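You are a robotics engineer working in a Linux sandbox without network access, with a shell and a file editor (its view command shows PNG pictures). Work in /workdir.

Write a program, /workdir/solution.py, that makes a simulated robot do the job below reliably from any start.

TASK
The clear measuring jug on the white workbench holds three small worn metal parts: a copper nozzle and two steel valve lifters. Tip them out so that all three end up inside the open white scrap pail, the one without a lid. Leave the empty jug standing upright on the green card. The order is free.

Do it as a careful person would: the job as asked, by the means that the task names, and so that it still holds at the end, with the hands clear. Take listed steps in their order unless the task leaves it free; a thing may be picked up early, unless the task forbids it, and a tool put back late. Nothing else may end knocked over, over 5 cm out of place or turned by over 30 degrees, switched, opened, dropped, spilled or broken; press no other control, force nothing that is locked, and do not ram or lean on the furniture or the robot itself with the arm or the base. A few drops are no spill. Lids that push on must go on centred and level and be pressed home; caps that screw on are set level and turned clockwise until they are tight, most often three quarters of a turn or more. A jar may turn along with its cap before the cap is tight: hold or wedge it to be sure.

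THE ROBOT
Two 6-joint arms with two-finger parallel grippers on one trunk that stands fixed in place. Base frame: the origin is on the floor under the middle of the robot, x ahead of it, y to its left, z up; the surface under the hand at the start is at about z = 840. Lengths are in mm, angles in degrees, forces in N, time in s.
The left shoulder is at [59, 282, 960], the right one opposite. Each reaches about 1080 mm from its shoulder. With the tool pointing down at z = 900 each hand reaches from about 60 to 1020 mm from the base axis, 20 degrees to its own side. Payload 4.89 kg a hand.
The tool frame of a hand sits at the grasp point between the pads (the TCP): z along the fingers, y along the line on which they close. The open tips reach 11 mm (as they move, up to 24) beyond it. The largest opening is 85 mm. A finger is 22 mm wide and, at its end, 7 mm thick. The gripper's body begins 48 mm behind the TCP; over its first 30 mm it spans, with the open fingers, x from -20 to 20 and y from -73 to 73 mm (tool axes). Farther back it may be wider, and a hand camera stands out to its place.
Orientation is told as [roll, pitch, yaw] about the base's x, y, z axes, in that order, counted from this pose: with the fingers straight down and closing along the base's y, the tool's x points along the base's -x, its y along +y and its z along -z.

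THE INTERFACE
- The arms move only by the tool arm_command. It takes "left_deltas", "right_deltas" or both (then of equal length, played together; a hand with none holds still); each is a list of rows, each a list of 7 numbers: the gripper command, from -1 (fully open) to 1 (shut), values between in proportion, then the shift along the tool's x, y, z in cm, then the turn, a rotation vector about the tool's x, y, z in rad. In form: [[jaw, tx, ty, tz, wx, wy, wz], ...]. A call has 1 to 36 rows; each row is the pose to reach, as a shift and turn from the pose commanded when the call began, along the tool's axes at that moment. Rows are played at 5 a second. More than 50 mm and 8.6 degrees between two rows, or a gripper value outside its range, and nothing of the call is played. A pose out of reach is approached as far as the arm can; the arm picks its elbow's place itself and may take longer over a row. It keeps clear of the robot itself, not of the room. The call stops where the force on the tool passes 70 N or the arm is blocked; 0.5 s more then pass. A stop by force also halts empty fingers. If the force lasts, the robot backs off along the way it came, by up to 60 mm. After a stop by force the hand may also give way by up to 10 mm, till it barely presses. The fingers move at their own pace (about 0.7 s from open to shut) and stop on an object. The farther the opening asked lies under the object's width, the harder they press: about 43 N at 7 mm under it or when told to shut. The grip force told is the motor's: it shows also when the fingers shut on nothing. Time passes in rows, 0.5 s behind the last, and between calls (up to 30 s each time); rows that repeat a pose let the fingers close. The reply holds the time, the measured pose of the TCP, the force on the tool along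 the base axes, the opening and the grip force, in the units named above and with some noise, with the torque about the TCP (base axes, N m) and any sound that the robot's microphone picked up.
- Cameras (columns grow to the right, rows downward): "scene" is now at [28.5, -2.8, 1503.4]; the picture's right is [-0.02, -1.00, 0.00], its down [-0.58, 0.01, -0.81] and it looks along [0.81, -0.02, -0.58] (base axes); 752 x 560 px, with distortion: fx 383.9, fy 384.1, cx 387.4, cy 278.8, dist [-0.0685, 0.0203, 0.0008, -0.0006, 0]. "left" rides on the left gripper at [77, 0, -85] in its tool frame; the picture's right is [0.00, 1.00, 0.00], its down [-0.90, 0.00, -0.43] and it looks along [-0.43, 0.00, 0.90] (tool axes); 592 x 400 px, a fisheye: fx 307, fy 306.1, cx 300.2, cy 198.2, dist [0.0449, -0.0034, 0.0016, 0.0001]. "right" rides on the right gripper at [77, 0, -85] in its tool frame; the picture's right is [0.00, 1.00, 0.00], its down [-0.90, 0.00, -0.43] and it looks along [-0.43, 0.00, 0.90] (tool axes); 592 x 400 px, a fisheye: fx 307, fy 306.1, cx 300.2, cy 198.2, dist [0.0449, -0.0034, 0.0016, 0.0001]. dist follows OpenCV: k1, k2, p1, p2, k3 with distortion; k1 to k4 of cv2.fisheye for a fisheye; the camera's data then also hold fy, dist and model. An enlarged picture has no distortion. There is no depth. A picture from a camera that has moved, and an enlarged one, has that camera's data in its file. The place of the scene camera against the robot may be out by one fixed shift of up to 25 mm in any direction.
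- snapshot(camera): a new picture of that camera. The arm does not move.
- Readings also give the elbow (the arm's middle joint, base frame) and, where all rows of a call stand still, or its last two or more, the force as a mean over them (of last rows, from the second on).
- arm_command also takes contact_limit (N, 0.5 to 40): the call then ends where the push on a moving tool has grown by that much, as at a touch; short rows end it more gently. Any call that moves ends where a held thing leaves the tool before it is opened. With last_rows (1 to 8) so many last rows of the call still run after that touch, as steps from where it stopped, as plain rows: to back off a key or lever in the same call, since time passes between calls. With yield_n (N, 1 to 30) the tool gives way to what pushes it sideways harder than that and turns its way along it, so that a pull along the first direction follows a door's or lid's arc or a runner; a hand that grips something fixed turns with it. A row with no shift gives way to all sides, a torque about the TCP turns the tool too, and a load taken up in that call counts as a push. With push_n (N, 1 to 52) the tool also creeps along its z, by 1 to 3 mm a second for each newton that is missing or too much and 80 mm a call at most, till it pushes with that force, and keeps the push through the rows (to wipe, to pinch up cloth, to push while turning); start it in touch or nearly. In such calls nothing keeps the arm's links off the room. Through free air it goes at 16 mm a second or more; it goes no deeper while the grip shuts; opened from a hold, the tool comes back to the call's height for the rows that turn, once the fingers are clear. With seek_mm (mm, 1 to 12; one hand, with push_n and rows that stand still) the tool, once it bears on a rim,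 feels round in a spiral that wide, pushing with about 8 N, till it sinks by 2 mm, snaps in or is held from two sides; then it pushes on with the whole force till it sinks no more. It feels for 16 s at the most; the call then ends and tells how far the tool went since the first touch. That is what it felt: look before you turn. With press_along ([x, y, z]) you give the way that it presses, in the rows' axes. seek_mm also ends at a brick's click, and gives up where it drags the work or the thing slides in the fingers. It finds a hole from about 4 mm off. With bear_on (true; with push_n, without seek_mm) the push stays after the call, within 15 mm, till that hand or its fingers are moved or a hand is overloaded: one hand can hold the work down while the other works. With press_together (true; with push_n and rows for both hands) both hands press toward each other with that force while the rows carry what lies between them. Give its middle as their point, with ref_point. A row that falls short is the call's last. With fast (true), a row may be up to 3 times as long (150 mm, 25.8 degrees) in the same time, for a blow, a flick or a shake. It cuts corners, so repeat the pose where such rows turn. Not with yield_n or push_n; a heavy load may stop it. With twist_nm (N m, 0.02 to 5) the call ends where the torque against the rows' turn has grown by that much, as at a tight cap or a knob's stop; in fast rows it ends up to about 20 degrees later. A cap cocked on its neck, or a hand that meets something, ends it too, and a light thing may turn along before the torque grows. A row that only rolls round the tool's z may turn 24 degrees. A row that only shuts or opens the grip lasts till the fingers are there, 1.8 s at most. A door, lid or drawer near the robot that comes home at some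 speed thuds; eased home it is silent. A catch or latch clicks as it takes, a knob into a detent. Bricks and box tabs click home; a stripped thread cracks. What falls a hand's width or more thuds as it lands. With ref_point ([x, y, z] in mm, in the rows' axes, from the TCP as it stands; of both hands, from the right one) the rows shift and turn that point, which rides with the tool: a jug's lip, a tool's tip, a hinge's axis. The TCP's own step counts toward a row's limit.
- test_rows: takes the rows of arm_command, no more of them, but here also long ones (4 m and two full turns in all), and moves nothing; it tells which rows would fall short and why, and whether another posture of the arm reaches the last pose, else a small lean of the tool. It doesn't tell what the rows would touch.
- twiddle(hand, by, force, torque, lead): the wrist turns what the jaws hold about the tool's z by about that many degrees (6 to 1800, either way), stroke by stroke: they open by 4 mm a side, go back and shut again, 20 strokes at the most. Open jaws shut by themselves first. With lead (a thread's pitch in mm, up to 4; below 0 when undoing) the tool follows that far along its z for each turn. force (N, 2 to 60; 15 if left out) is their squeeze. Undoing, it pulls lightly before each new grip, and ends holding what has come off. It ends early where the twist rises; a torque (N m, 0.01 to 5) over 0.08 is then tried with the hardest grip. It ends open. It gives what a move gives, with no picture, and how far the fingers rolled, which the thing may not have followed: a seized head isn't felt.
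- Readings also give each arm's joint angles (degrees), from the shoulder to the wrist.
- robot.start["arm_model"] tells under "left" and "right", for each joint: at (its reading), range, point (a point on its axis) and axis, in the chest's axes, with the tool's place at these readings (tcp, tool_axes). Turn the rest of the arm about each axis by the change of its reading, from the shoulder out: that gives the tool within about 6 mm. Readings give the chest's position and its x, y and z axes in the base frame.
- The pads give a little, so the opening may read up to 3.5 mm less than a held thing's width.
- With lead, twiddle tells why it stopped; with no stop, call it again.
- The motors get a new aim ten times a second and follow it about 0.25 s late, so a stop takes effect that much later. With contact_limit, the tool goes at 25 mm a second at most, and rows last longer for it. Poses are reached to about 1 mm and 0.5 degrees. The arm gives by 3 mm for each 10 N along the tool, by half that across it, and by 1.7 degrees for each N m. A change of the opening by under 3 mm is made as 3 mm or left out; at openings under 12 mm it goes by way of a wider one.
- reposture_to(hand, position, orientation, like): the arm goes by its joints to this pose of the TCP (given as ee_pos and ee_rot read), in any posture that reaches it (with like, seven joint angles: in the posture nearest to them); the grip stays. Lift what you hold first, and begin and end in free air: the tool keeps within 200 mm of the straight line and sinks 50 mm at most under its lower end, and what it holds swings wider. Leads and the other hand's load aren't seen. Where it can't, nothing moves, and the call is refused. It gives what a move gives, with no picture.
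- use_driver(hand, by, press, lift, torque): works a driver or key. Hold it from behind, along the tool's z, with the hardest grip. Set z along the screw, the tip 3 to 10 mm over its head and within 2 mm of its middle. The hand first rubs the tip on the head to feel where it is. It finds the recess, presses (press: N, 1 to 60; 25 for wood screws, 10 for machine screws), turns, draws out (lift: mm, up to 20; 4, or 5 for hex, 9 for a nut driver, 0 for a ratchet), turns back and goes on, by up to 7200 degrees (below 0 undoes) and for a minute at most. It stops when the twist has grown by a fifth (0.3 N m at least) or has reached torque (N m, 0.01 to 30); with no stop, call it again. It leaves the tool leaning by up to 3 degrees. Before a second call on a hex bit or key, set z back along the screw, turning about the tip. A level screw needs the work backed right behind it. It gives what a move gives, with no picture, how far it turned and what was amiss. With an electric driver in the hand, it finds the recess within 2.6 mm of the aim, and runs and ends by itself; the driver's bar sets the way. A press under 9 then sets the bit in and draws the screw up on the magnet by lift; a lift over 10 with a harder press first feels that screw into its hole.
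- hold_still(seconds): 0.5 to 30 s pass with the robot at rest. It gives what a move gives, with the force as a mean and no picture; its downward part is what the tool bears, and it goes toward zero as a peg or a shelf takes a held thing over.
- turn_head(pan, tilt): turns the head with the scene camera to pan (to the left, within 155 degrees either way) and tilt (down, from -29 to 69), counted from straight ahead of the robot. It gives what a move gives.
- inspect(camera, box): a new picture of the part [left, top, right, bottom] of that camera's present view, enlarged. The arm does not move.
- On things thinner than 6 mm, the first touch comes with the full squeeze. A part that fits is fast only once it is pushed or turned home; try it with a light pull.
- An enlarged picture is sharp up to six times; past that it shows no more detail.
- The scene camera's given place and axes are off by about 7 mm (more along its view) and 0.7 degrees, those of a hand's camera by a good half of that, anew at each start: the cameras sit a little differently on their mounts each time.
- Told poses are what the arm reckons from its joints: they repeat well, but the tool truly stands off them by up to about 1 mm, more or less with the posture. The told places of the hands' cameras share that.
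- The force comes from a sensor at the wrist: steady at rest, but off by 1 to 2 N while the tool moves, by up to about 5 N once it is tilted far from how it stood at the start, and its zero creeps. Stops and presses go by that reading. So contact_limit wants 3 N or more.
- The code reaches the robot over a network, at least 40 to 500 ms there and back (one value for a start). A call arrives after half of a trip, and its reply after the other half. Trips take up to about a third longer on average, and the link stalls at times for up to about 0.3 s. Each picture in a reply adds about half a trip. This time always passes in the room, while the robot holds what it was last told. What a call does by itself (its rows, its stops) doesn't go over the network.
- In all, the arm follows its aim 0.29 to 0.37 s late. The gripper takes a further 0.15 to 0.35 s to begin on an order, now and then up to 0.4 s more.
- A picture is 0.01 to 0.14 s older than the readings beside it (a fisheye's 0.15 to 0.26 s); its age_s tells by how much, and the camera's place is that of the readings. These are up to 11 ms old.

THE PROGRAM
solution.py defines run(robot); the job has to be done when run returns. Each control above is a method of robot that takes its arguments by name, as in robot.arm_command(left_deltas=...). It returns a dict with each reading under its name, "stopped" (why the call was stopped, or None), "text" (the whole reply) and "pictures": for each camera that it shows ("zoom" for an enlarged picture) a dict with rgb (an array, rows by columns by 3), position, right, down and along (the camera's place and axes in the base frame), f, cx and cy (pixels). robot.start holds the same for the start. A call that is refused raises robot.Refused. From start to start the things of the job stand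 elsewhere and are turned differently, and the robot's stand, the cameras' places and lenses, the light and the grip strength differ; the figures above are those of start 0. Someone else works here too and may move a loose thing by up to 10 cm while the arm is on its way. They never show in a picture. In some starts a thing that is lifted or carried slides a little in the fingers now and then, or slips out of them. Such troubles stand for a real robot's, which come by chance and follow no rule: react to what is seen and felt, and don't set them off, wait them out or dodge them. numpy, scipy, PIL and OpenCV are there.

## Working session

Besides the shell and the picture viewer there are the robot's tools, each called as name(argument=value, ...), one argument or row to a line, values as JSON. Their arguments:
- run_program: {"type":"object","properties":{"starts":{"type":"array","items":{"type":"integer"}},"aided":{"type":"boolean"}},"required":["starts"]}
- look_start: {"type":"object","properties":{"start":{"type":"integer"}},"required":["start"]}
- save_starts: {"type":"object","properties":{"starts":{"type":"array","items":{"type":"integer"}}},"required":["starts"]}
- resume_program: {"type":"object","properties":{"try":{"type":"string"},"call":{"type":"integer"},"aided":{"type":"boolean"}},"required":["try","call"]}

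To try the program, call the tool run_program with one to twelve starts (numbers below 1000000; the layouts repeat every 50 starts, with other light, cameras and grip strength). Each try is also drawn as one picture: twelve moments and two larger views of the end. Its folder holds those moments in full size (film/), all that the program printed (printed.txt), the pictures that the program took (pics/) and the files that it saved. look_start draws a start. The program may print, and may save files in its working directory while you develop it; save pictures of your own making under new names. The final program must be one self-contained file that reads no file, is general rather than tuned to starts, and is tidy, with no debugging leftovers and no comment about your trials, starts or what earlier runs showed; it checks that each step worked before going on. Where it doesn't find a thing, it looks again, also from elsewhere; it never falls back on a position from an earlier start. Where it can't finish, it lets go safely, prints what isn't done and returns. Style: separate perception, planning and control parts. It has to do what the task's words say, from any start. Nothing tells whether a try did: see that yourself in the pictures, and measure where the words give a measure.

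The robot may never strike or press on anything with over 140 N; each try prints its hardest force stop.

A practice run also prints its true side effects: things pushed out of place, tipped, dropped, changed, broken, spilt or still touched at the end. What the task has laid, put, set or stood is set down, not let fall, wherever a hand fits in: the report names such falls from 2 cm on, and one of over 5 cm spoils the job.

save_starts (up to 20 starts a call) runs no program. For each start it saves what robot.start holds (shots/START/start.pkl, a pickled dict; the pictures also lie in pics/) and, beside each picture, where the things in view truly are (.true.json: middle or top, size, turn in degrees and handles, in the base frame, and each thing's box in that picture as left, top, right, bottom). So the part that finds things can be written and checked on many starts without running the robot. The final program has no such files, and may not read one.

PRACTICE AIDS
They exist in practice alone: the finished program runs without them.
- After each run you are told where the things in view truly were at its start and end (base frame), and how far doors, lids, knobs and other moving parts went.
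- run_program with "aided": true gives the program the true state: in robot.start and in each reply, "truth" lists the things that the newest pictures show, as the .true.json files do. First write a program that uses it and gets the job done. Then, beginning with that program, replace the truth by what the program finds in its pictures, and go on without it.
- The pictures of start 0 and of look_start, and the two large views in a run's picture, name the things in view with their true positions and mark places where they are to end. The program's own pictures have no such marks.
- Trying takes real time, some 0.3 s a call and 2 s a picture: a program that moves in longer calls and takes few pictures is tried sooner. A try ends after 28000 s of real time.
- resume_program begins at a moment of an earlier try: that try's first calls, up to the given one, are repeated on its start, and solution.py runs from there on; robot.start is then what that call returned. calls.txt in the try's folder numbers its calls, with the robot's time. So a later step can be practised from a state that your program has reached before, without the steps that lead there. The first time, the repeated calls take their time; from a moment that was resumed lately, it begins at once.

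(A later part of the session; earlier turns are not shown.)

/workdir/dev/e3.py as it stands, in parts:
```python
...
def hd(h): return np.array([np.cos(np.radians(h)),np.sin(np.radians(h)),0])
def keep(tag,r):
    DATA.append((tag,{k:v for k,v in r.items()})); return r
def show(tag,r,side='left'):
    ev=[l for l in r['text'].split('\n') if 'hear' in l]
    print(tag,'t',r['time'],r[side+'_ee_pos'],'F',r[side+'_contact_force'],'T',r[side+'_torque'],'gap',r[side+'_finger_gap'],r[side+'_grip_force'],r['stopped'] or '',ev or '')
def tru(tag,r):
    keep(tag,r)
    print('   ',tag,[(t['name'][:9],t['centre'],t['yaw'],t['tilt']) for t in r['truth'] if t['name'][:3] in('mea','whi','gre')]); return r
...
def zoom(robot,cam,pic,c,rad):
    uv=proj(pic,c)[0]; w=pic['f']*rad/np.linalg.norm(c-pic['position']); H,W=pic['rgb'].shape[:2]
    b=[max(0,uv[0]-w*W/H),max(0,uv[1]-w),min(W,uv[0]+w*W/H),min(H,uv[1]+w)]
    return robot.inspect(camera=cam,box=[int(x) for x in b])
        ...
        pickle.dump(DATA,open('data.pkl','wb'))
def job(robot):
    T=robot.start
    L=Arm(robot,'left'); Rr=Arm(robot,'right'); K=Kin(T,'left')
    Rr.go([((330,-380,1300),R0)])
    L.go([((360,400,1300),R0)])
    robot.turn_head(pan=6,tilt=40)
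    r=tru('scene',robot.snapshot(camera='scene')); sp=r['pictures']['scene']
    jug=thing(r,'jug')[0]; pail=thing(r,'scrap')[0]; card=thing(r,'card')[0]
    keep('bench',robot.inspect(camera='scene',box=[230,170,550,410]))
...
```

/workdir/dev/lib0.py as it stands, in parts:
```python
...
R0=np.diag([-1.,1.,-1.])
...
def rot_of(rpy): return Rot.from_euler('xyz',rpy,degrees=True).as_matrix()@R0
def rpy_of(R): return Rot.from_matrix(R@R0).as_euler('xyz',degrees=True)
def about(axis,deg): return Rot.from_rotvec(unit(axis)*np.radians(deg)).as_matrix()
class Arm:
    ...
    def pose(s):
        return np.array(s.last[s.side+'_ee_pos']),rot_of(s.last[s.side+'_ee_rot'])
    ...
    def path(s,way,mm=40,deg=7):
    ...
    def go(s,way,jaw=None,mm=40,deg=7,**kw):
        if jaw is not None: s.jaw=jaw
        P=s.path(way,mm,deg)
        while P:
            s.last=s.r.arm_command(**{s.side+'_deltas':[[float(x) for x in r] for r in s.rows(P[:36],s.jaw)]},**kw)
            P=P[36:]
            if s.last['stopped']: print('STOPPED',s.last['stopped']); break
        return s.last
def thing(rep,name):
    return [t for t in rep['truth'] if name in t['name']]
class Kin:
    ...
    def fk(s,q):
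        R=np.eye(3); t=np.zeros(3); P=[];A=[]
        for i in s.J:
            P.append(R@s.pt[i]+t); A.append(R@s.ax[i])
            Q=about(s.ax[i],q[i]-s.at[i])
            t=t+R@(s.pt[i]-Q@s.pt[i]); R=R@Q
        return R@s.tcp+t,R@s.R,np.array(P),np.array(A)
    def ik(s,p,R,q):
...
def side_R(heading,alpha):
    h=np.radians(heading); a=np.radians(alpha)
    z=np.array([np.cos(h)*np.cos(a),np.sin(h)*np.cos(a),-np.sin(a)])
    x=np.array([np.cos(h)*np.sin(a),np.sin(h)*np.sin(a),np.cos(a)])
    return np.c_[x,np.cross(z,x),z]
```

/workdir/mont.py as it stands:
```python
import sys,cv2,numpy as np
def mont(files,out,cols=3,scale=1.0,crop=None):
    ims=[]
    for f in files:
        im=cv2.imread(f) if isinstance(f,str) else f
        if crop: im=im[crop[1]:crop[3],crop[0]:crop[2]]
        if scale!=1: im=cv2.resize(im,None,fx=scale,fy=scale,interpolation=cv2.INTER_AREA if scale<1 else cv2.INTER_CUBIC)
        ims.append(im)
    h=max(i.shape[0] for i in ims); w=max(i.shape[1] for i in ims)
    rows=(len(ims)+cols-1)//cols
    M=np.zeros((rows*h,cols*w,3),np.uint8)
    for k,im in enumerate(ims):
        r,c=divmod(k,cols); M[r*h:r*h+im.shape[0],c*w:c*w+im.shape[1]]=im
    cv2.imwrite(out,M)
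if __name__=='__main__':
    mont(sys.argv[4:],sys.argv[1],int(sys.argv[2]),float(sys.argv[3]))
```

run_program(
  starts=[1,2,3,5,6,7],
  aided=true,
)

```text
start 1: the program ran to its end; ended at 55 s after 40 calls; force stops 0; side effects: none; picture: runs/005_start1/film.png
truly, at the start (base frame, mm): torch nozzle middle [714.0, 170.0, 870.0], turned -45.0 degrees; white scrap pail middle [940.0, 64.0, 937.0], turned -117.0 degrees; valve lifter middle [701.0, 218.0, 869.0], turned -45.0 degrees; valve lifter middle [744.0, 204.0, 869.0], turned -45.0 degrees; measuring jug middle [711.0, 209.0, 912.0], turned 135.0 degrees; green parts card middle [536.0, -1.0, 840.0], turned 5.0 degrees
truly, at the end (base frame, mm): torch nozzle middle [973.0, 27.0, 852.0], turned 43.0 degrees; white scrap pail middle [941.0, 60.0, 937.0], turned -113.0 degrees; valve lifter middle [940.0, 9.0, 853.0], turned -124.0 degrees; valve lifter middle [983.0, 44.0, 853.0], turned 50.0 degrees; measuring jug middle [522.0, -24.0, 913.0], turned 119.0 degrees; green parts card middle [536.0, -1.0, 840.0], turned 5.0 degrees
1122.0, 554.0, 1062.0], -82.0, 0)]
p72 t 30.0 [892.2, 215.4, 1129.5] F [2.0, -3.3, -4.7] T [0.01, 0.35, 0.44] gap 21.6 29.0  
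    p72 [('white scr', [940.0, 64.0, 937.0], -117.0, 0), ('measuring', [972.0, 196.0, 1123.0], 161.0, 72), ('green par', [536.0, -1.0, 840.0], 5.0, 0), ('white bea', [1016.0, 199.0, 870.0], -82.0, 0), ('white bot', [1122.0, 554.0, 1062.0], -82.0, 0)]
p130 t 35.8 [867.9, 150.1, 1142.1] F [1.1, -3.2, -3.7] T [-0.17, -0.16, 0.44] gap 21.6 28.7  ['heard: thud']
    p130 [('white scr', [941.0, 60.0, 937.0], -113.0, 0), ('measuring', [945.0, 139.0, 1115.0], 168.0, 130), ('green par', [536.0, -1.0, 840.0], 5.0, 0), ('white bea', [1016.0, 199.0, 870.0], -82.0, 0)]
[[973.0, 27.0, 852.0], [940.0, 9.0, 853.0], [983.0, 44.0, 853.0]]
back t 40.7 [885.0, 195.8, 1135.7] F [2.2, -2.6, -2.7] T [0.11, 0.16, 0.2] gap 21.6 29.1  
    back [('white scr', [941.0, 60.0, 937.0], -113.0, 0), ('measuring', [951.0, 145.0, 1141.0], 141.0, 10), ('green par', [536.0, -1.0, 840.0], 5.0, 0), ('white bea', [1016.0, 199.0, 870.0], -82.0, 0), ('white bot', [1122.0, 554.0, 1062.0], -82.0, 0)]
    scene3 [('white scr', [941.0, 60.0, 937.0], -113.0, 0), ('measuring', [951.0, 145.0, 1141.0], 141.0, 10), ('green par', [536.0, -1.0, 840.0], 5.0, 0), ('white bea', [1016.0, 199.0, 870.0], -82.0, 0), ('white bot', [1122.0, 554.0, 1062.0], -82.0, 0)]
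high t 45.7 [461.2, 62.3, 1019.2] F [1.8, -2.5, -2.8] T [0.07, 0.13, 0.09] gap 21.6 28.9  
    high [('white scr', [941.0, 60.0, 937.0], -113.0, 0), ('measuring', [505.0, -8.0, 1024.0], 121.0, 10), ('green par', [536.0, -1.0, 840.0], 5.0, 0)]
above t 47.5 [461.5, 61.7, 950.6] F [1.7, -2.3, -2.3] T [0.08, 0.18, 0.07] gap 21.6 28.7  
    above [('white scr', [941.0, 60.0, 937.0], -113.0, 0), ('measuring', [506.0, -9.0, 956.0], 121.0, 10), ('green par', [536.0, -1.0, 840.0], 5.0, 0)]
STOPPED stopped in row 16 (left hand): the force on the tool changed by as much as was asked; the commanded pose now lies on the row's line, as far along as the tool got
down t 51.4 [461.5, 61.2, 912.6] F [1.7, -2.6, -2.5] T [0.02, 0.15, 0.08] gap 21.6 28.4 stopped in row 16 (left hand): the force on the tool changed by as much as was asked; the commanded pose now lies on the row's line, as far along as the tool got 
away t 55.2 [406.9, 106.9, 1082.3] F [1.6, -2.2, -0.8] T [0.06, 0.16, 0.04] gap 85.3 0.0  
    end [('white scr', [941.0, 60.0, 937.0], -113.0, 0), ('measuring', [522.0, -24.0, 913.0], 119.0, 0), ('green par', [536.0, -1.0, 840.0], 5.0, 0)]

start 2: the program ran to its end; ended at 53 s after 40 calls; force stops 0; side effects: none; picture: runs/005_start2/film.png
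truly, at the start (base frame, mm): torch nozzle middle [714.0, 170.0, 870.0], turned -45.0 degrees; white scrap pail middle [940.0, 64.0, 937.0], turned -117.0 degrees; valve lifter middle [701.0, 218.0, 869.0], turned -45.0 degrees; valve lifter middle [744.0, 204.0, 869.0], turned -45.0 degrees; measuring jug middle [711.0, 209.0, 912.0], turned 135.0 degrees; green parts card middle [675.0, -39.0, 840.0], turned 64.0 degrees
truly, at the end (base frame, mm): torch nozzle middle [912.0, 81.0, 852.0], turned 107.0 degrees; white scrap pail middle [931.0, 39.0, 937.0], turned -124.0 degrees; valve lifter middle [944.0, -8.0, 853.0], turned -97.0 degrees; valve lifter middle [989.0, 43.0, 853.0], turned 2.0 degrees; measuring jug middle [663.0, -31.0, 913.0], turned 140.0 degrees; green parts card middle [675.0, -39.0, 840.0], turned 64.0 degrees; black bottle cap middle [856.0, 382.0, 1152.0], turned -82.0 degrees
1062.0], -82.0, 0)]
p72 t 29.3 [892.6, 215.2, 1128.6] F [2.7, 1.5, -3.8] T [0.09, 0.34, -0.22] gap 21.6 41.3  
    p72 [('white scr', [940.0, 64.0, 937.0], -117.0, 0), ('measuring', [972.0, 194.0, 1126.0], 160.0, 72), ('green par', [675.0, -39.0, 840.0], 64.0, 0), ('white bea', [1016.0, 199.0, 870.0], -82.0, 0), ('white bot', [1122.0, 554.0, 1062.0], -82.0, 0)]
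p130 t 35.1 [867.9, 149.5, 1142.6] F [2.7, 1.9, -2.6] T [0.18, -0.16, -0.29] gap 21.6 42.0  ['heard: thud, thud']
    p130 [('white scr', [931.0, 39.0, 937.0], -124.0, 0), ('measuring', [947.0, 127.0, 1149.0], 160.0, 130), ('green par', [675.0, -39.0, 840.0], 64.0, 0), ('white bea', [1016.0, 199.0, 870.0], -82.0, 0)]
[[912.0, 81.0, 852.0], [944.0, -8.0, 853.0], [989.0, 43.0, 853.0]]
back t 40.0 [884.7, 196.2, 1135.9] F [1.9, 1.5, -1.4] T [0.05, 0.23, -0.27] gap 21.6 41.4  
    back [('white scr', [931.0, 39.0, 937.0], -124.0, 0), ('measuring', [961.0, 167.0, 1126.0], 160.0, 1), ('green par', [675.0, -39.0, 840.0], 64.0, 0), ('white bea', [1016.0, 199.0, 870.0], -82.0, 0), ('white bot', [1122.0, 554.0, 1062.0], -82.0, 0)]
    scene3 [('white scr', [931.0, 39.0, 937.0], -124.0, 0), ('measuring', [961.0, 167.0, 1126.0], 160.0, 1), ('green par', [675.0, -39.0, 840.0], 64.0, 0), ('white bea', [1016.0, 199.0, 870.0], -82.0, 0), ('white bot', [1122.0, 554.0, 1062.0], -82.0, 0)]
high t 44.2 [600.9, 23.8, 1019.6] F [1.5, 1.8, -1.4] T [0.1, 0.14, -0.32] gap 21.6 41.8  
    high [('white scr', [931.0, 39.0, 937.0], -124.0, 0), ('measuring', [662.0, -29.0, 1009.0], 140.0, 1), ('green par', [675.0, -39.0, 840.0], 64.0, 0)]
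above t 45.9 [601.2, 23.5, 949.6] F [1.0, 2.7, -0.7] T [0.11, 0.2, -0.34] gap 21.6 42.1  
    above [('white scr', [931.0, 39.0, 937.0], -124.0, 0), ('measuring', [663.0, -30.0, 940.0], 140.0, 1), ('green par', [675.0, -39.0, 840.0], 64.0, 0)]
STOPPED stopped in row 12 (left hand): the force on the tool changed by as much as was asked; the commanded pose now lies on the row's line, as far along as the tool got
down t 49.0 [601.0, 23.1, 921.5] F [1.2, 1.6, 0.0] T [0.0, -0.01, -0.31] gap 21.6 42.0 stopped in row 12 (left hand): the force on the tool changed by as much as was asked; the commanded pose now lies on the row's line, as far along as the tool got 
away t 52.6 [547.2, 68.0, 1091.1] F [1.1, 2.0, 0.0] T [-0.11, 0.07, -0.27] gap 85.2 0.0  
    end [('white scr', [931.0, 39.0, 937.0], -124.0, 0), ('measuring', [663.0, -31.0, 913.0], 140.0, 0), ('green par', [675.0, -39.0, 840.0], 64.0, 0)]

start 3: the program ran to its end; ended at 53 s after 40 calls; force stops 0; side effects: none; picture: runs/005_start3/film.png
truly, at the start (base frame, mm): torch nozzle middle [714.0, 170.0, 870.0], turned -45.0 degrees; white scrap pail middle [940.0, 64.0, 937.0], turned -117.0 degrees; valve lifter middle [701.0, 218.0, 869.0], turned -45.0 degrees; valve lifter middle [744.0, 204.0, 869.0], turned -45.0 degrees; measuring jug middle [711.0, 209.0, 912.0], turned 135.0 degrees; green parts card middle [575.0, -92.0, 840.0], turned 74.0 degrees
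truly, at the end (base frame, mm): torch nozzle middle [926.0, 10.0, 852.0], turned -155.0 degrees; white scrap pail middle [929.0, 43.0, 937.0], turned -122.0 degrees; valve lifter middle [878.0, 44.0, 853.0], turned 19.0 degrees; valve lifter middle [963.0, 7.0, 868.0], turned 63.0 degrees; measuring jug middle [548.0, -76.0, 913.0], turned 140.0 degrees; green parts card middle [575.0, -92.0, 840.0], turned 74.0 degrees
, -82.0, 0)]
p72 t 29.8 [892.0, 214.6, 1128.7] F [3.1, 3.9, -5.8] T [-0.1, 0.04, -0.6] gap 21.6 29.6  
    p72 [('white scr', [940.0, 64.0, 937.0], -117.0, 0), ('measuring', [973.0, 203.0, 1118.0], 166.0, 73), ('green par', [575.0, -92.0, 840.0], 74.0, 0), ('white bea', [1016.0, 199.0, 870.0], -82.0, 0), ('white bot', [1122.0, 554.0, 1062.0], -82.0, 0)]
p130 t 35.5 [868.4, 149.9, 1142.6] F [3.7, 4.9, -3.8] T [0.13, -0.44, -0.81] gap 21.6 29.9  ['heard: thud']
    p130 [('white scr', [929.0, 43.0, 937.0], -122.0, 0), ('measuring', [950.0, 140.0, 1151.0], 169.0, 129), ('green par', [575.0, -92.0, 840.0], 74.0, 0), ('white bea', [1016.0, 199.0, 870.0], -82.0, 0)]
[[926.0, 10.0, 852.0], [878.0, 44.0, 853.0], [963.0, 7.0, 868.0]]
back t 40.3 [884.7, 195.8, 1136.2] F [1.9, 4.8, -3.2] T [-0.31, -0.12, -0.69] gap 21.6 29.8  
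    back [('white scr', [929.0, 43.0, 937.0], -122.0, 0), ('measuring', [959.0, 162.0, 1116.0], 156.0, 8), ('green par', [575.0, -92.0, 840.0], 74.0, 0), ('white bea', [1016.0, 199.0, 870.0], -82.0, 0), ('white bot', [1122.0, 554.0, 1062.0], -82.0, 0)]
    scene3 [('white scr', [929.0, 43.0, 937.0], -122.0, 0), ('measuring', [958.0, 162.0, 1117.0], 156.0, 8), ('green par', [575.0, -92.0, 840.0], 74.0, 0), ('white bea', [1016.0, 199.0, 870.0], -82.0, 0), ('white bot', [1122.0, 554.0, 1062.0], -82.0, 0)]
high t 45.3 [500.4, -29.9, 1021.4] F [1.8, 4.8, -3.8] T [-0.41, -0.18, -0.65] gap 21.6 29.5  
    high [('white scr', [929.0, 43.0, 937.0], -122.0, 0), ('measuring', [558.0, -84.0, 997.0], 137.0, 12), ('green par', [575.0, -92.0, 840.0], 74.0, 0)]
above t 47.1 [501.1, -29.5, 950.3] F [1.7, 4.3, -3.9] T [-0.42, -0.21, -0.57] gap 21.6 30.2  
    above [('white scr', [929.0, 43.0, 937.0], -122.0, 0), ('measuring', [559.0, -84.0, 925.0], 137.0, 12), ('green par', [575.0, -92.0, 840.0], 74.0, 0)]
STOPPED stopped in row 4 (left hand): the force on the tool changed by as much as was asked; the commanded pose now lies on the row's line, as far along as the tool got
down t 48.6 [501.5, -29.7, 947.8] F [2.2, 4.5, -2.5] T [-0.47, -0.28, -0.61] gap 21.6 29.4 stopped in row 4 (left hand): the force on the tool changed by as much as was asked; the commanded pose now lies on the row's line, as far along as the tool got 
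away t 52.4 [446.1, 15.3, 1117.2] F [1.1, 4.0, -2.1] T [-0.56, -0.22, -0.43] gap 85.2 0.1  
    end [('white scr', [929.0, 43.0, 937.0], -122.0, 0), ('measuring', [548.0, -76.0, 913.0], 140.0, 0), ('green par', [575.0, -92.0, 840.0], 74.0, 0)]

start 5: the program ran to its end; ended at 55 s after 40 calls; force stops 0; side effects: none; picture: runs/005_start5/film.png
truly, at the start (base frame, mm): torch nozzle middle [785.0, 170.0, 870.0], turned -45.0 degrees; white scrap pail middle [1011.0, 64.0, 937.0], turned -117.0 degrees; valve lifter middle [772.0, 218.0, 869.0], turned -45.0 degrees; valve lifter middle [815.0, 204.0, 869.0], turned -45.0 degrees; measuring jug middle [782.0, 208.0, 912.0], turned 135.0 degrees; green parts card middle [573.0, 42.0, 840.0], turned 60.0 degrees
truly, at the end (base frame, mm): torch nozzle middle [1027.0, -8.0, 852.0], turned -69.0 degrees; white scrap pail middle [1006.0, 49.0, 937.0], turned -117.0 degrees; valve lifter middle [985.0, 6.0, 868.0], turned 19.0 degrees; valve lifter middle [1031.0, 33.0, 853.0], turned -10.0 degrees; measuring jug middle [559.0, 49.0, 913.0], turned 138.0 degrees; green parts card middle [573.0, 42.0, 840.0], turned 60.0 degrees
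, ('white bot', [1193.0, 554.0, 1062.0], -82.0, 0)]
p72 t 30.4 [963.5, 214.4, 1129.9] F [2.3, -0.2, -4.9] T [-0.03, 0.28, 0.05] gap 21.6 43.8  
    p72 [('white scr', [1011.0, 64.0, 937.0], -117.0, 0), ('measuring', [1044.0, 198.0, 1127.0], 163.0, 72), ('green par', [573.0, 42.0, 840.0], 60.0, 0), ('white bea', [1087.0, 199.0, 870.0], -82.0, 0)]
p130 t 36.1 [938.9, 150.5, 1142.6] F [1.9, -0.6, -2.6] T [-0.02, -0.02, 0.09] gap 21.6 43.7  ['heard: thud, thud']
    p130 [('white scr', [1006.0, 49.0, 937.0], -117.0, 0), ('measuring', [1019.0, 131.0, 1149.0], 162.0, 130), ('green par', [573.0, 42.0, 840.0], 60.0, 0), ('white bea', [1087.0, 199.0, 870.0], -82.0, 0)]
[[1027.0, -8.0, 852.0], [985.0, 6.0, 868.0], [1031.0, 33.0, 853.0]]
back t 41.1 [955.9, 195.8, 1134.6] F [2.1, -0.5, -2.2] T [-0.01, 0.19, -0.03] gap 21.6 44.1  
    back [('white scr', [1006.0, 49.0, 937.0], -117.0, 0), ('measuring', [1031.0, 165.0, 1125.0], 158.0, 1), ('green par', [573.0, 42.0, 840.0], 60.0, 0), ('white bea', [1087.0, 199.0, 870.0], -82.0, 0), ('white bot', [1193.0, 554.0, 1062.0], -82.0, 0)]
    scene3 [('white scr', [1006.0, 49.0, 937.0], -117.0, 0), ('measuring', [1031.0, 165.0, 1125.0], 158.0, 1), ('green par', [573.0, 42.0, 840.0], 60.0, 0), ('white bea', [1087.0, 199.0, 870.0], -82.0, 0), ('white bot', [1193.0, 554.0, 1062.0], -82.0, 0)]
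high t 46.1 [499.6, 102.9, 1019.9] F [1.6, -0.6, -1.9] T [0.02, 0.22, -0.07] gap 21.6 43.9  
    high [('white scr', [1006.0, 49.0, 937.0], -117.0, 0), ('measuring', [560.0, 48.0, 1011.0], 138.0, 0), ('green par', [573.0, 42.0, 840.0], 60.0, 0)]
above t 47.8 [498.6, 104.4, 950.0] F [1.4, -0.4, -1.3] T [0.07, 0.26, -0.07] gap 21.6 43.8  
    above [('white scr', [1006.0, 49.0, 937.0], -117.0, 0), ('measuring', [559.0, 49.0, 941.0], 138.0, 0), ('green par', [573.0, 42.0, 840.0], 60.0, 0)]
STOPPED stopped in row 13 (left hand): the force on the tool changed by as much as was asked; the commanded pose now lies on the row's line, as far along as the tool got
down t 51.1 [498.2, 104.2, 921.7] F [1.7, -1.3, -0.2] T [-0.04, 0.09, -0.05] gap 21.6 43.4 stopped in row 13 (left hand): the force on the tool changed by as much as was asked; the commanded pose now lies on the row's line, as far along as the tool got 
away t 55.0 [443.5, 149.2, 1091.5] F [1.2, -1.3, -0.9] T [-0.02, 0.06, 0.01] gap 85.1 0.0  
    end [('white scr', [1006.0, 49.0, 937.0], -117.0, 0), ('measuring', [559.0, 49.0, 913.0], 138.0, 0), ('green par', [573.0, 42.0, 840.0], 60.0, 0)]

start 6: the program ran to its end; ended at 57 s after 40 calls; force stops 0; side effects: jug tipped; scrap pail was pushed out of place; picture: runs/005_start6/film.png
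truly, at the start (base frame, mm): torch nozzle middle [714.0, 170.0, 870.0], turned -45.0 degrees; white scrap pail middle [940.0, 64.0, 937.0], turned -117.0 degrees; valve lifter middle [701.0, 218.0, 869.0], turned -45.0 degrees; valve lifter middle [744.0, 204.0, 869.0], turned -45.0 degrees; measuring jug middle [711.0, 209.0, 912.0], turned 135.0 degrees; green parts card middle [500.0, 76.0, 840.0], turned 57.0 degrees
truly, at the end (base frame, mm): torch nozzle middle [970.0, 127.0, 849.0], turned 142.0 degrees; white scrap pail middle [850.0, -8.0, 937.0], turned -71.0 degrees; valve lifter middle [1113.0, 36.0, 857.0], turned -112.0 degrees; valve lifter middle [1087.0, 178.0, 850.0], turned 87.0 degrees; measuring jug middle [367.0, 127.0, 851.0], turned 46.0 degrees; green parts card middle [500.0, 76.0, 840.0], turned 57.0 degrees
4.0, 1062.0], -82.0, 0)]
p72 t 32.2 [891.6, 216.1, 1128.8] F [-3.0, 2.3, -5.0] T [0.25, -0.26, 0.0] gap 9.9 23.9  
    p72 [('white scr', [918.0, 26.0, 942.0], -102.0, 3), ('measuring', [883.0, 208.0, 1048.0], 72.0, 85), ('green par', [500.0, 76.0, 840.0], 57.0, 0), ('white bea', [1016.0, 199.0, 870.0], -82.0, 0), ('white bot', [1122.0, 554.0, 1062.0], -82.0, 0)]
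p130 t 37.9 [868.4, 149.1, 1144.7] F [-2.8, -0.3, -3.3] T [-0.06, -0.11, 0.12] gap 9.6 23.5  ['heard: thud, thud']
    p130 [('white scr', [920.0, 23.0, 937.0], -103.0, 0), ('measuring', [882.0, 206.0, 1089.0], -109.0, 109), ('green par', [500.0, 76.0, 840.0], 57.0, 0), ('white bea', [1016.0, 199.0, 870.0], -82.0, 0)]
[[970.0, 127.0, 849.0], [1113.0, 35.0, 857.0], [1086.0, 161.0, 850.0]]
back t 43.0 [884.6, 196.6, 1134.7] F [-2.4, 0.2, -2.9] T [0.1, -0.32, 0.1] gap 9.9 24.0  
    back [('white scr', [840.0, 1.0, 944.0], -81.0, 5), ('measuring', [850.0, 124.0, 1107.0], 70.0, 59), ('green par', [500.0, 76.0, 840.0], 57.0, 0), ('white bea', [1016.0, 199.0, 870.0], -82.0, 0), ('white bot', [1122.0, 554.0, 1062.0], -82.0, 0)]
    scene3 [('white scr', [849.0, -4.0, 940.0], -74.0, 2), ('measuring', [850.0, 123.0, 1108.0], 70.0, 59), ('green par', [500.0, 76.0, 840.0], 57.0, 0), ('white bea', [1016.0, 199.0, 870.0], -82.0, 0), ('white bot', [1122.0, 554.0, 1062.0], -82.0, 0)]
high t 48.1 [425.4, 135.8, 1020.9] F [-2.3, 0.6, -2.8] T [0.0, -0.35, 0.17] gap 9.9 23.9  
    high [('white scr', [850.0, -8.0, 937.0], -71.0, 0), ('measuring', [369.0, 79.0, 994.0], 51.0, 59), ('green par', [500.0, 76.0, 840.0], 57.0, 0)]
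above t 49.8 [425.1, 138.0, 950.1] F [-1.9, -0.2, -3.0] T [0.02, -0.35, 0.22] gap 9.9 23.5  
    above [('white scr', [850.0, -8.0, 937.0], -71.0, 0), ('measuring', [368.0, 82.0, 923.0], 51.0, 59), ('green par', [500.0, 76.0, 840.0], 57.0, 0)]
STOPPED stopped in row 16 (left hand): the force on the tool changed by as much as was asked; the commanded pose now lies on the row's line, as far along as the tool got
down t 54.0 [426.8, 138.9, 907.4] F [-2.3, -0.6, -3.2] T [0.0, -0.39, 0.31] gap 9.9 23.7 stopped in row 16 (left hand): the force on the tool changed by as much as was asked; the commanded pose now lies on the row's line, as far along as the tool got 
away t 57.1 [383.7, 176.1, 928.5] F [-1.5, -0.3, -3.2] T [-0.04, -0.29, 0.19] gap 85.3 0.0  
    end [('white scr', [850.0, -8.0, 937.0], -71.0, 0), ('measuring', [363.0, 133.0, 850.0], 38.0, 59), ('green par', [500.0, 76.0, 840.0], 57.0, 0)]

start 7: the program ran to its end; ended at 51 s after 40 calls; force stops 0; side effects: none; picture: runs/005_start7/film.png
truly, at the start (base frame, mm): torch nozzle middle [749.0, 205.0, 870.0], turned -45.0 degrees; white scrap pail middle [975.0, 99.0, 937.0], turned -117.0 degrees; valve lifter middle [737.0, 253.0, 869.0], turned -45.0 degrees; valve lifter middle [779.0, 239.0, 869.0], turned -45.0 degrees; measuring jug middle [746.0, 244.0, 912.0], turned 135.0 degrees; green parts card middle [786.0, 57.0, 840.0], turned 43.0 degrees
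truly, at the end (base frame, mm): torch nozzle middle [992.0, 118.0, 852.0], turned 29.0 degrees; white scrap pail middle [974.0, 100.0, 937.0], turned -118.0 degrees; valve lifter middle [967.0, 117.0, 853.0], turned 17.0 degrees; valve lifter middle [1022.0, 93.0, 853.0], turned -40.0 degrees; measuring jug middle [770.0, 68.0, 913.0], turned 140.0 degrees; green parts card middle [786.0, 57.0, 840.0], turned 43.0 degrees; black bottle cap middle [891.0, 418.0, 1152.0], turned -82.0 degrees; cola bottle middle [891.0, 418.0, 992.0], turned -82.0 degrees; dented drink can middle [938.0, 315.0, 907.0], turned -82.0 degrees
21.6 37.7  
    p72 [('white scr', [975.0, 99.0, 937.0], -117.0, 0), ('measuring', [1010.0, 238.0, 1123.0], 167.0, 72), ('green par', [786.0, 57.0, 840.0], 43.0, 0), ('white bea', [1051.0, 234.0, 870.0], -82.0, 0), ('white bot', [1157.0, 590.0, 1062.0], -82.0, 0)]
p130 t 34.8 [903.8, 184.5, 1142.0] F [1.5, 1.9, 2.3] T [0.07, 0.65, -0.26] gap 21.6 37.7  ['heard: thud, thud, thud']
    p130 [('white scr', [974.0, 100.0, 937.0], -118.0, 0), ('measuring', [984.0, 170.0, 1153.0], 166.0, 130), ('green par', [786.0, 57.0, 840.0], 43.0, 0), ('white bea', [1051.0, 234.0, 870.0], -82.0, 0)]
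[[992.0, 118.0, 852.0], [967.0, 117.0, 853.0], [1022.0, 93.0, 853.0]]
back t 39.7 [919.5, 231.2, 1135.6] F [0.4, 1.4, 3.0] T [0.08, 0.4, -0.13] gap 21.6 37.8  
    back [('white scr', [974.0, 100.0, 937.0], -118.0, 0), ('measuring', [994.0, 202.0, 1114.0], 159.0, 6), ('green par', [786.0, 57.0, 840.0], 43.0, 0), ('white bea', [1051.0, 234.0, 870.0], -82.0, 0), ('white bot', [1157.0, 590.0, 1062.0], -82.0, 0)]
    scene3 [('white scr', [974.0, 100.0, 937.0], -118.0, 0), ('measuring', [994.0, 202.0, 1114.0], 159.0, 6), ('green par', [786.0, 57.0, 840.0], 43.0, 0), ('white bea', [1051.0, 234.0, 870.0], -82.0, 0), ('white bot', [1157.0, 590.0, 1062.0], -82.0, 0)]
high t 43.3 [710.0, 119.7, 1021.0] F [1.0, 0.2, 1.5] T [0.33, 0.49, -0.14] gap 21.6 37.9  
    high [('white scr', [974.0, 100.0, 937.0], -118.0, 0), ('measuring', [770.0, 67.0, 997.0], 139.0, 7), ('green par', [786.0, 57.0, 840.0], 43.0, 0), ('white bea', [1051.0, 234.0, 870.0], -82.0, 0)]
above t 45.0 [711.6, 119.5, 950.5] F [0.9, 0.9, 1.1] T [0.28, 0.46, -0.18] gap 21.6 38.1  
    above [('white scr', [974.0, 100.0, 937.0], -118.0, 0), ('measuring', [772.0, 67.0, 928.0], 139.0, 6), ('green par', [786.0, 57.0, 840.0], 43.0, 0), ('white bea', [1051.0, 234.0, 870.0], -82.0, 0)]
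STOPPED stopped in row 6 (left hand): the force on the tool changed by as much as was asked; the commanded pose now lies on the row's line, as far along as the tool got
down t 46.9 [712.4, 119.4, 940.5] F [0.4, 0.4, 2.3] T [0.22, 0.3, -0.09] gap 21.6 38.0 stopped in row 6 (left hand): the force on the tool changed by as much as was asked; the commanded pose now lies on the row's line, as far along as the tool got 
away t 50.6 [658.2, 164.5, 1110.2] F [0.7, 0.4, 1.9] T [0.14, 0.24, -0.11] gap 85.2 0.1  
    end [('white scr', [974.0, 100.0, 937.0], -118.0, 0), ('measuring', [770.0, 68.0, 913.0], 140.0, 0), ('green par', [786.0, 57.0, 840.0], 43.0, 0)]
```

```bash
cd /workdir; cat > dev/rel.py <<'E'
import sys; sys.path.insert(0,'dev')
from lib0 import *
for f in sys.argv[1:]:
    D=pickle.load(open(f+'/data.pkl','rb')); print(f)
    last=None
    for tag,r in D:
        j=[t for t in r.get('truth',[]) if 'jug' in t['name']]
        if tag[0]!='z' and j: print('  ',tag,j[0]['centre'],j[0]['yaw'],j[0]['tilt'],j[0].get('handles'))
E
python3 dev/rel.py runs/005_start6 runs/005_start3; grep -v '^   ' runs/005_start6/printed.txt | head -8 | cut -c1-200; P=runs/005_start6/pics; python3 mont.py v/m1.png 4 0.75 $(ls $P/*left.png | sed -n 4,11p)
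```

```text
runs/005_start6
   scene [711.0, 209.0, 912.0] 135.0 0 [[654.0, 265.0, 920.0]]
   bench [711.0, 209.0, 912.0] 135.0 0 [[654.0, 265.0, 920.0]]
   top [711.0, 209.0, 912.0] 135.0 0 [[654.0, 265.0, 920.0]]
   look [711.0, 209.0, 912.0] 135.0 0 [[654.0, 265.0, 920.0]]
   pre [711.0, 209.0, 912.0] 135.0 0 [[654.0, 265.0, 920.0]]
   at [711.0, 209.0, 912.0] 135.0 0 [[654.0, 265.0, 920.0]]
   lift [710.0, 207.0, 931.0] 135.0 2 [[653.0, 264.0, 941.0]]
   up [710.0, 209.0, 1132.0] 135.0 5 [[653.0, 265.0, 1146.0]]
   scene2 [710.0, 209.0, 1132.0] 135.0 5 [[654.0, 265.0, 1146.0]]
   over [961.0, 167.0, 1117.0] 160.0 8 [[887.0, 194.0, 1135.0]]
   p72 [883.0, 208.0, 1048.0] 72.0 85 [[892.0, 217.0, 1128.0]]
   p130 [882.0, 206.0, 1089.0] -109.0 109 [[869.0, 150.0, 1146.0]]
   back [850.0, 124.0, 1107.0] 70.0 59 [[883.0, 197.0, 1118.0]]
   scene3 [850.0, 123.0, 1108.0] 70.0 59 [[883.0, 196.0, 1119.0]]
   high [369.0, 79.0, 994.0] 51.0 59 [[424.0, 137.0, 1005.0]]
   above [368.0, 82.0, 923.0] 51.0 59 [[423.0, 139.0, 934.0]]
   end [363.0, 133.0, 850.0] 38.0 59 [[391.0, 155.0, 923.0]]
runs/005_start3
   scene [711.0, 209.0, 912.0] 135.0 0 [[654.0, 265.0, 920.0]]
   bench [711.0, 209.0, 912.0] 135.0 0 [[654.0, 265.0, 920.0]]
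   top [711.0, 209.0, 912.0] 135.0 0 [[654.0, 265.0, 920.0]]
   look [711.0, 209.0, 912.0] 135.0 0 [[654.0, 265.0, 920.0]]
   pre [711.0, 209.0, 912.0] 135.0 0 [[654.0, 265.0, 920.0]]
   at [711.0, 209.0, 912.0] 135.0 0 [[654.0, 265.0, 920.0]]
   lift [712.0, 208.0, 933.0] 135.0 1 [[654.0, 265.0, 939.0]]
   up [711.0, 207.0, 1138.0] 135.0 0 [[654.0, 264.0, 1145.0]]
   scene2 [711.0, 207.0, 1138.0] 135.0 0 [[654.0, 264.0, 1145.0]]
   over [961.0, 167.0, 1121.0] 160.0 4 [[886.0, 195.0, 1133.0]]
   p72 [973.0, 203.0, 1118.0] 166.0 73 [[894.0, 215.0, 1129.0]]
   p130 [950.0, 140.0, 1151.0] 169.0 129 [[870.0, 150.0, 1144.0]]
   back [959.0, 162.0, 1116.0] 156.0 8 [[887.0, 195.0, 1134.0]]
   scene3 [958.0, 162.0, 1117.0] 156.0 8 [[887.0, 195.0, 1135.0]]
   high [558.0, -84.0, 997.0] 137.0 12 [[502.0, -31.0, 1021.0]]
   above [559.0, -84.0, 925.0] 137.0 12 [[503.0, -31.0, 949.0]]
   end [548.0, -76.0, 913.0] 140.0 0 [[486.0, -24.0, 920.0]]
look t 15.2 [604.4, 314.3, 1090.1] F [-1.7, -0.4, -1.9] T [-0.1, -0.29, 0.2] gap 85.3 0.0  
at t 19.8 [652.0, 266.7, 920.9] F [-2.3, -0.2, -1.4] T [-0.1, -0.26, 0.27] gap 85.3 0.0  
shut t 21.6 [653.2, 267.0, 919.8] F [-2.6, 0.3, -1.8] T [-0.16, -0.31, 0.25] gap 21.5 24.0  
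lift t 22.9 [652.1, 265.5, 940.7] F [-1.7, -0.3, -5.8] T [0.09, -0.03, 0.2] gap 21.5 24.0  
up t 25.8 [651.8, 266.7, 1146.2] F [-2.1, -0.7, -6.0] T [0.09, -0.05, 0.28] gap 21.5 23.2  
over t 28.6 [884.8, 195.6, 1135.3] F [-2.4, -0.2, -5.5] T [0.08, 0.01, 0.14] gap 21.5 23.9  
p72 t 32.2 [891.6, 216.1, 1128.8] F [-3.0, 2.3, -5.0] T [0.25, -0.26, 0.0] gap 9.9 23.9  
p130 t 37.9 [868.4, 149.1, 1144.7] F [-2.8, -0.3, -3.3] T [-0.06, -0.11, 0.12] gap 9.6 23.5  ['heard: thud, thud']
```

View /workdir/v/m1.png

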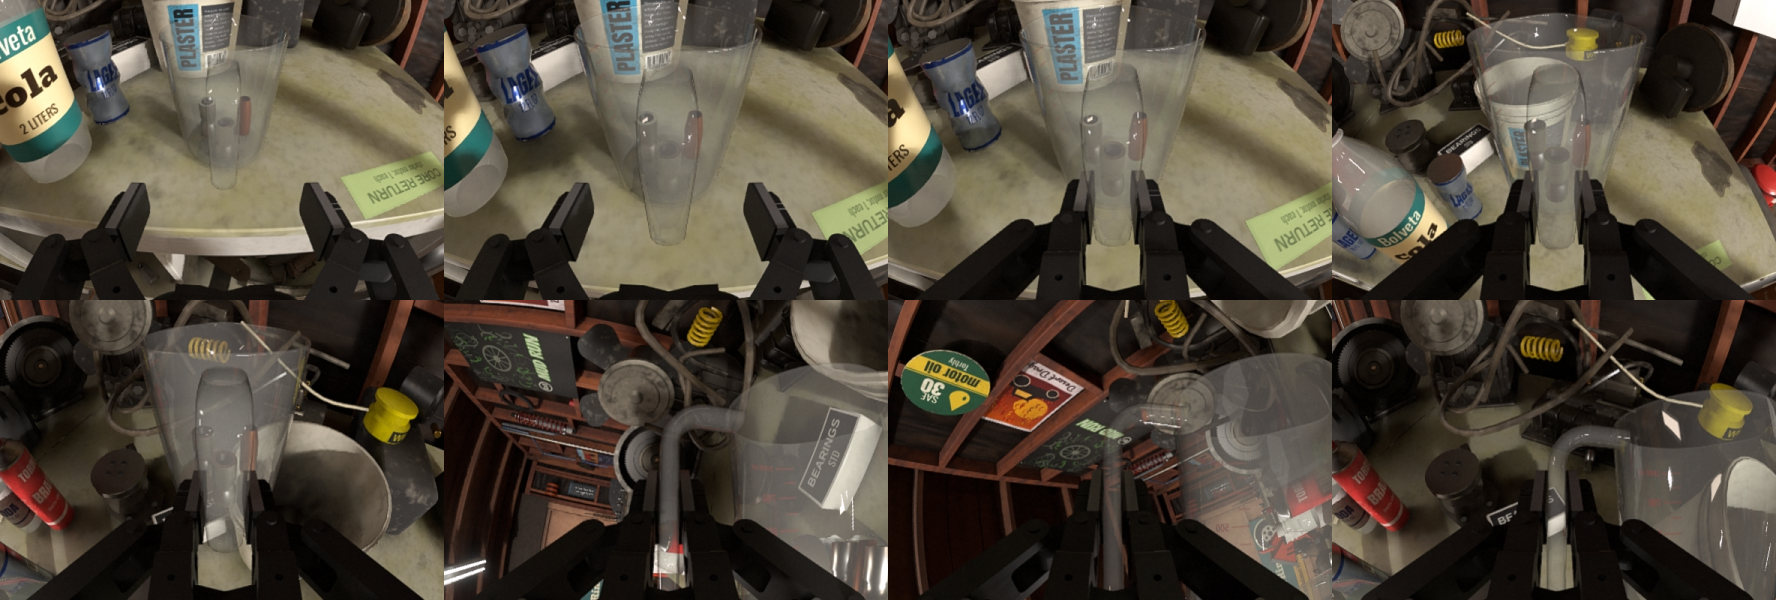

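```bash
cd /workdir; cat > dev/k1.py <<'E'
from lib0 import *
np.set_printoptions(precision=0,suppress=True,linewidth=200)
st=pickle.load(open('shots/0/start.pkl','rb'))
for side in ['left','right']:
  K=Kin(st,side)
  q0=[0,10,0,110,30,-90,0]
  for name,p,hs in [('grasp',(689,301,920),[45]),('grasp2',(654,265,920),[20,45,70]),('look',(570,180,1020),[45])]:
   for h in hs:
    for al in [20,35]:
        R=side_R(h,al); q=K.ik(np.array(p,float),R,q0)
        if q is None: print(name,p,h,al,None); continue
        P=K.fk(q)[2]
        print(side[0],name,h,al,q,'el',P[2],'w1',P[3],'w2',P[4])
E
python3 dev/k1.py
```

```text
l grasp 45 20 [  17.   38.    0.   85.   -5. -146.   32.] el [ 308.  339. 1296.] w1 [ 623.  244. 1082.] w2 [ 586.  123. 1082.]
l grasp 45 35 [  14.   39.    0.   78.  -27. -135.   44.] el [ 316.  349. 1292.] w1 [ 657.  265. 1118.] w2 [ 627.  141. 1118.]
l grasp2 20 20 [  14.   23.    0.  107.   17. -122.   13.] el [ 222.  373. 1350.] w1 [ 510.  301. 1094.] w2 [ 479.  177. 1094.]
l grasp2 20 35 [  12.   25.    0.   98.   -7. -116.   20.] el [ 232.  377. 1346.] w1 [ 556.  308. 1136.] w2 [ 530.  184. 1136.]
l grasp2 45 20 [  22.   38.    0.   86.   -9. -150.   38.] el [ 300.  317. 1295.] w1 [ 603.  197. 1076.] w2 [ 556.   79. 1077.]
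l grasp2 45 35 [  19.   38.    0.   80.  -30. -137.   49.] el [ 306.  329. 1295.] w1 [ 635.  218. 1112.] w2 [ 594.   98. 1112.]
l grasp2 70 20 [  23.   61.    0.   57.  -72. -160.  100.] el [ 398.  267. 1167.] w1 [717. 129. 987.] w2 [667.  12. 987.]
l grasp2 70 35 [  21.   55.    0.   57.  -69. -145.   91.] el [ 384.  291. 1203.] w1 [ 725.  162. 1057.] w2 [ 680.   43. 1057.]
l look 45 20 [  34.   35.    0.   79.  -39. -157.   61.] el [ 259.  276. 1307.] w1 [ 554.   74. 1148.] w2 [ 483.  -31. 1148.]
l look 45 35 [  31.   34.    0.   75.  -53. -143.   67.] el [ 258.  292. 1314.] w1 [ 576.   99. 1191.] w2 [ 511.   -9. 1191.]
r grasp 45 20 [ 40.  60.   0.  41.  -9. -85.  -2.] el [ 339. -181. 1174.] w1 [ 635.   64. 1097.] w2 [ 555.  162. 1097.]
grasp (689, 301, 920) 45 35 None
r grasp2 20 20 [  47.   58.    0.   45.   -9. -115.   10.] el [ 300. -151. 1186.] w1 [ 559.  128. 1095.] w2 [ 466.  215. 1095.]
r grasp2 20 35 [  46.   69.    0.   17.  -42. -111.   16.] el [ 331. -128. 1110.] w1 [ 602.  153. 1138.] w2 [ 510.  241. 1138.]
r grasp2 45 20 [ 39.  51.   0.  58.  -1. -84.  -2.] el [ 313. -206. 1227.] w1 [ 600.   27. 1097.] w2 [ 520.  126. 1097.]
r grasp2 45 35 [ 39.  59.   0.  37. -29. -85.  -3.] el [ 337. -184. 1180.] w1 [ 639.   63. 1141.] w2 [ 558.  161. 1141.]
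r grasp2 70 20 [ 31.  56.   0.  50.  -9. -54. -15.] el [ 356. -231. 1200.] w1 [ 678.  -35. 1093.] w2 [ 612.   73. 1093.]
r grasp2 70 35 [ 33.  65.   0.  25. -41. -60. -24.] el [ 381. -205. 1137.] w1 [ 710.    8. 1134.] w2 [ 642.  114. 1134.]
r look 45 20 [ 38.  30.   0.  80.  -0. -83.  -3.] el [ 222. -286. 1329.] w1 [ 514.  -60. 1197.] w2 [ 436.   40. 1197.]
r look 45 35 [ 38.  35.   0.  64. -25. -84.  -4.] el [ 249. -263. 1307.] w1 [ 554.  -25. 1241.] w2 [ 475.   75. 1241.]
```

```bash
cd /workdir; python3 - <<'E'
s=open('dev/e3.py').read()
head=s[:s.index('def job(robot):')]
head=head.replace("DATA=[]","DATA=[]\nLOG=open('log.txt','w')\ndef print(*a):\n    LOG.write(' '.join(str(x) for x in a)+'\\n'); LOG.flush()")
open('dev/devhead.py','w').write(head)
E
cat > dev/e4.py <<'E'
def job(robot):
    T=robot.start
    L=Arm(robot,'left'); Rr=Arm(robot,'right'); K=Kin(T,'left')
    Rr.go([((330,-380,1300),R0)])
    L.go([((360,400,1300),R0)])
    robot.turn_head(pan=6,tilt=40)
    r=tru('scene',robot.snapshot(camera='scene')); sp=r['pictures']['scene']
    jug=thing(r,'jug')[0]; pail=thing(r,'scrap')[0]; card=thing(r,'card')[0]
    keep('zbench',robot.inspect(camera='scene',box=[230,170,550,410]))
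    keep('zjug',zoom(robot,'scene',sp,np.array(jug['centre']),130))
    c=np.array(jug['centre'])
    L.go([((c[0]-60,c[1],1200),rot_of([0,10,0]))])
    r=tru('top',robot.snapshot(camera='left')); jug=thing(r,'jug')[0]
    keep('ztop',zoom(robot,'left',r['pictures']['left'],np.array(jug['centre']),140))
    al=25; OPEN=1-2*40/85
    flipped=False
    for att in range(4):
        h=jug['yaw']-90; a=hd(h); s=hd(h-90); H=np.array(jug['handles'][0]); Rg=side_R(h,al)
        p=H-90*a+130*Z+50*s; R=side_R(h-10,30)
        if not flipped:
            L.go([((520,300,1250),R0)])
            q=K.ik(p,R,[20,30,0,90,0,-130,30])
            L.last=robot.reposture_to(hand='left',position=p.tolist(),orientation=rpy_of(R).tolist(),like=q.tolist()); flipped=True
        else: L.go([(p,R)],jaw=OPEN)
        show('look',L.last)
        r=tru('look',robot.snapshot(camera='left')); j2=thing(r,'jug')[0]
        keep('zlook',zoom(robot,'left',r['pictures']['left'],np.array(j2['centre']),130))
        if np.linalg.norm(np.array(j2['handles'][0])-H)>6: print('MOVED at look'); jug=j2; continue
        G=H-6*a-2*s+3*Z
        L.go([(G-70*a+10*Z,Rg)],jaw=OPEN)
        r=tru('pre',robot.snapshot(camera='left')); j2=thing(r,'jug')[0]
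        if np.linalg.norm(np.array(j2['handles'][0])-H)>6: print('MOVED at pre'); jug=j2; continue
        L.go([(G,Rg)],mm=15); show('at',L.last)
        r=tru('at',robot.snapshot(camera='left')); j2=thing(r,'jug')[0]
        if np.linalg.norm(np.array(j2['handles'][0])-H)>6:
            print('MOVED at at'); jug=j2; L.go([(G-90*a,Rg)]); continue
        G=G+2*s
        L.go([(G,Rg)],jaw=1); show('shut',L.last)
        L.go([(G+20*Z,Rg)],mm=7); show('lift',L.last)
        r=tru('lift',robot.snapshot(camera='left'))
        if not L.last['stopped'] and L.last['left_finger_gap']>5:
            L.go([(G+225*Z,Rg)],mm=25); show('up',L.last)
            r=tru('up',robot.snapshot(camera='left'))
        if L.last['stopped'] or L.last['left_finger_gap']<5:
            print('LOST'); print(L.last['text'][-400:]); robot.hold_still(seconds=1); r=tru('lost',robot.snapshot(camera='scene')); print(r['truth'])
            jug=thing(r,'jug')[0]
            p,R=L.pose(); L.go([(p,R)],jaw=OPEN); L.go([(p-80*a,R)])
            if jug['tilt']>20: return
            continue
        break
    r=tru('scene2',robot.snapshot(camera='scene')); pail=(thing(r,'scrap') or [pail])[0]
    pc=np.array(pail['centre']); rim=1035
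    h2=10; a2=hd(h2); D=hd(h2-90)
    def pour(phi):
        Q=about(a2,phi); u=Q@Z; d=Q@D
        lip=6*a2+62*u+167*d; heel=6*a2-83*u+147*d
        p=pc-lip-45*D; p[2]=rim+20-min(lip[2],heel[2])
        return p,Q@side_R(h2,al)
    L.go([pour(0)],mm=30,deg=5); show('over',L.last)
    r=tru('over',robot.snapshot(camera='left')); pail=(thing(r,'scrap') or [pail])[0]; pc=np.array(pail['centre'])
    if L.last['stopped']: print('LOST'); tru('lost',robot.snapshot(camera='scene')); return
    L.go([pour(a) for a in np.arange(6,73,6)]); show('p72',L.last)
    r=tru('p72',robot.snapshot(camera='left'))
    L.go([pour(a) for a in [78,84,88,*np.arange(91,112,1.25),*np.arange(115,131,5)]]); show('p130',L.last)
    r=tru('p130',robot.snapshot(camera='left')); print([t['centre'] for t in r['truth'] if t['name'][:3] in ('tor','val')])
    L.go([pour(a) for a in np.arange(123.5,-1,-6.5)]); show('back',L.last)
    tru('back',robot.snapshot(camera='left'))
    r=tru('scene3',robot.snapshot(camera='scene')); card=(thing(r,'card') or [card])[0]
    h3=-15; a3=hd(h3); s3=hd(h3-90)
    C=np.array(card['centre'])-95.5*s3-6*a3; C[2]=923; R3=side_R(h3,al)
    L.go([(C+220*Z,R3),(C+100*Z,R3)],mm=30); show('high',L.last)
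    r=tru('high',robot.snapshot(camera='left')); card=(thing(r,'card') or [card])[0]
    C=np.array(card['centre'])-95.5*s3-6*a3; C[2]=923
    L.go([(C+40*Z,R3)],mm=20); show('above',L.last)
    tru('above',robot.snapshot(camera='left'))
    L.go([(C-15*Z,R3)],mm=3,contact_limit=4); show('down',L.last)
    p,R=L.pose()
    L.go([(p,R)],jaw=OPEN)
    L.go([(p-70*a3,R),(p-90*a3+130*Z+50*s3,side_R(h3-10,30))]); show('away',L.last)
    tru('end',robot.snapshot(camera='left'))
E
cat dev/lib0.py dev/devhead.py dev/e4.py > solution.py
```

```text
(no output)
```

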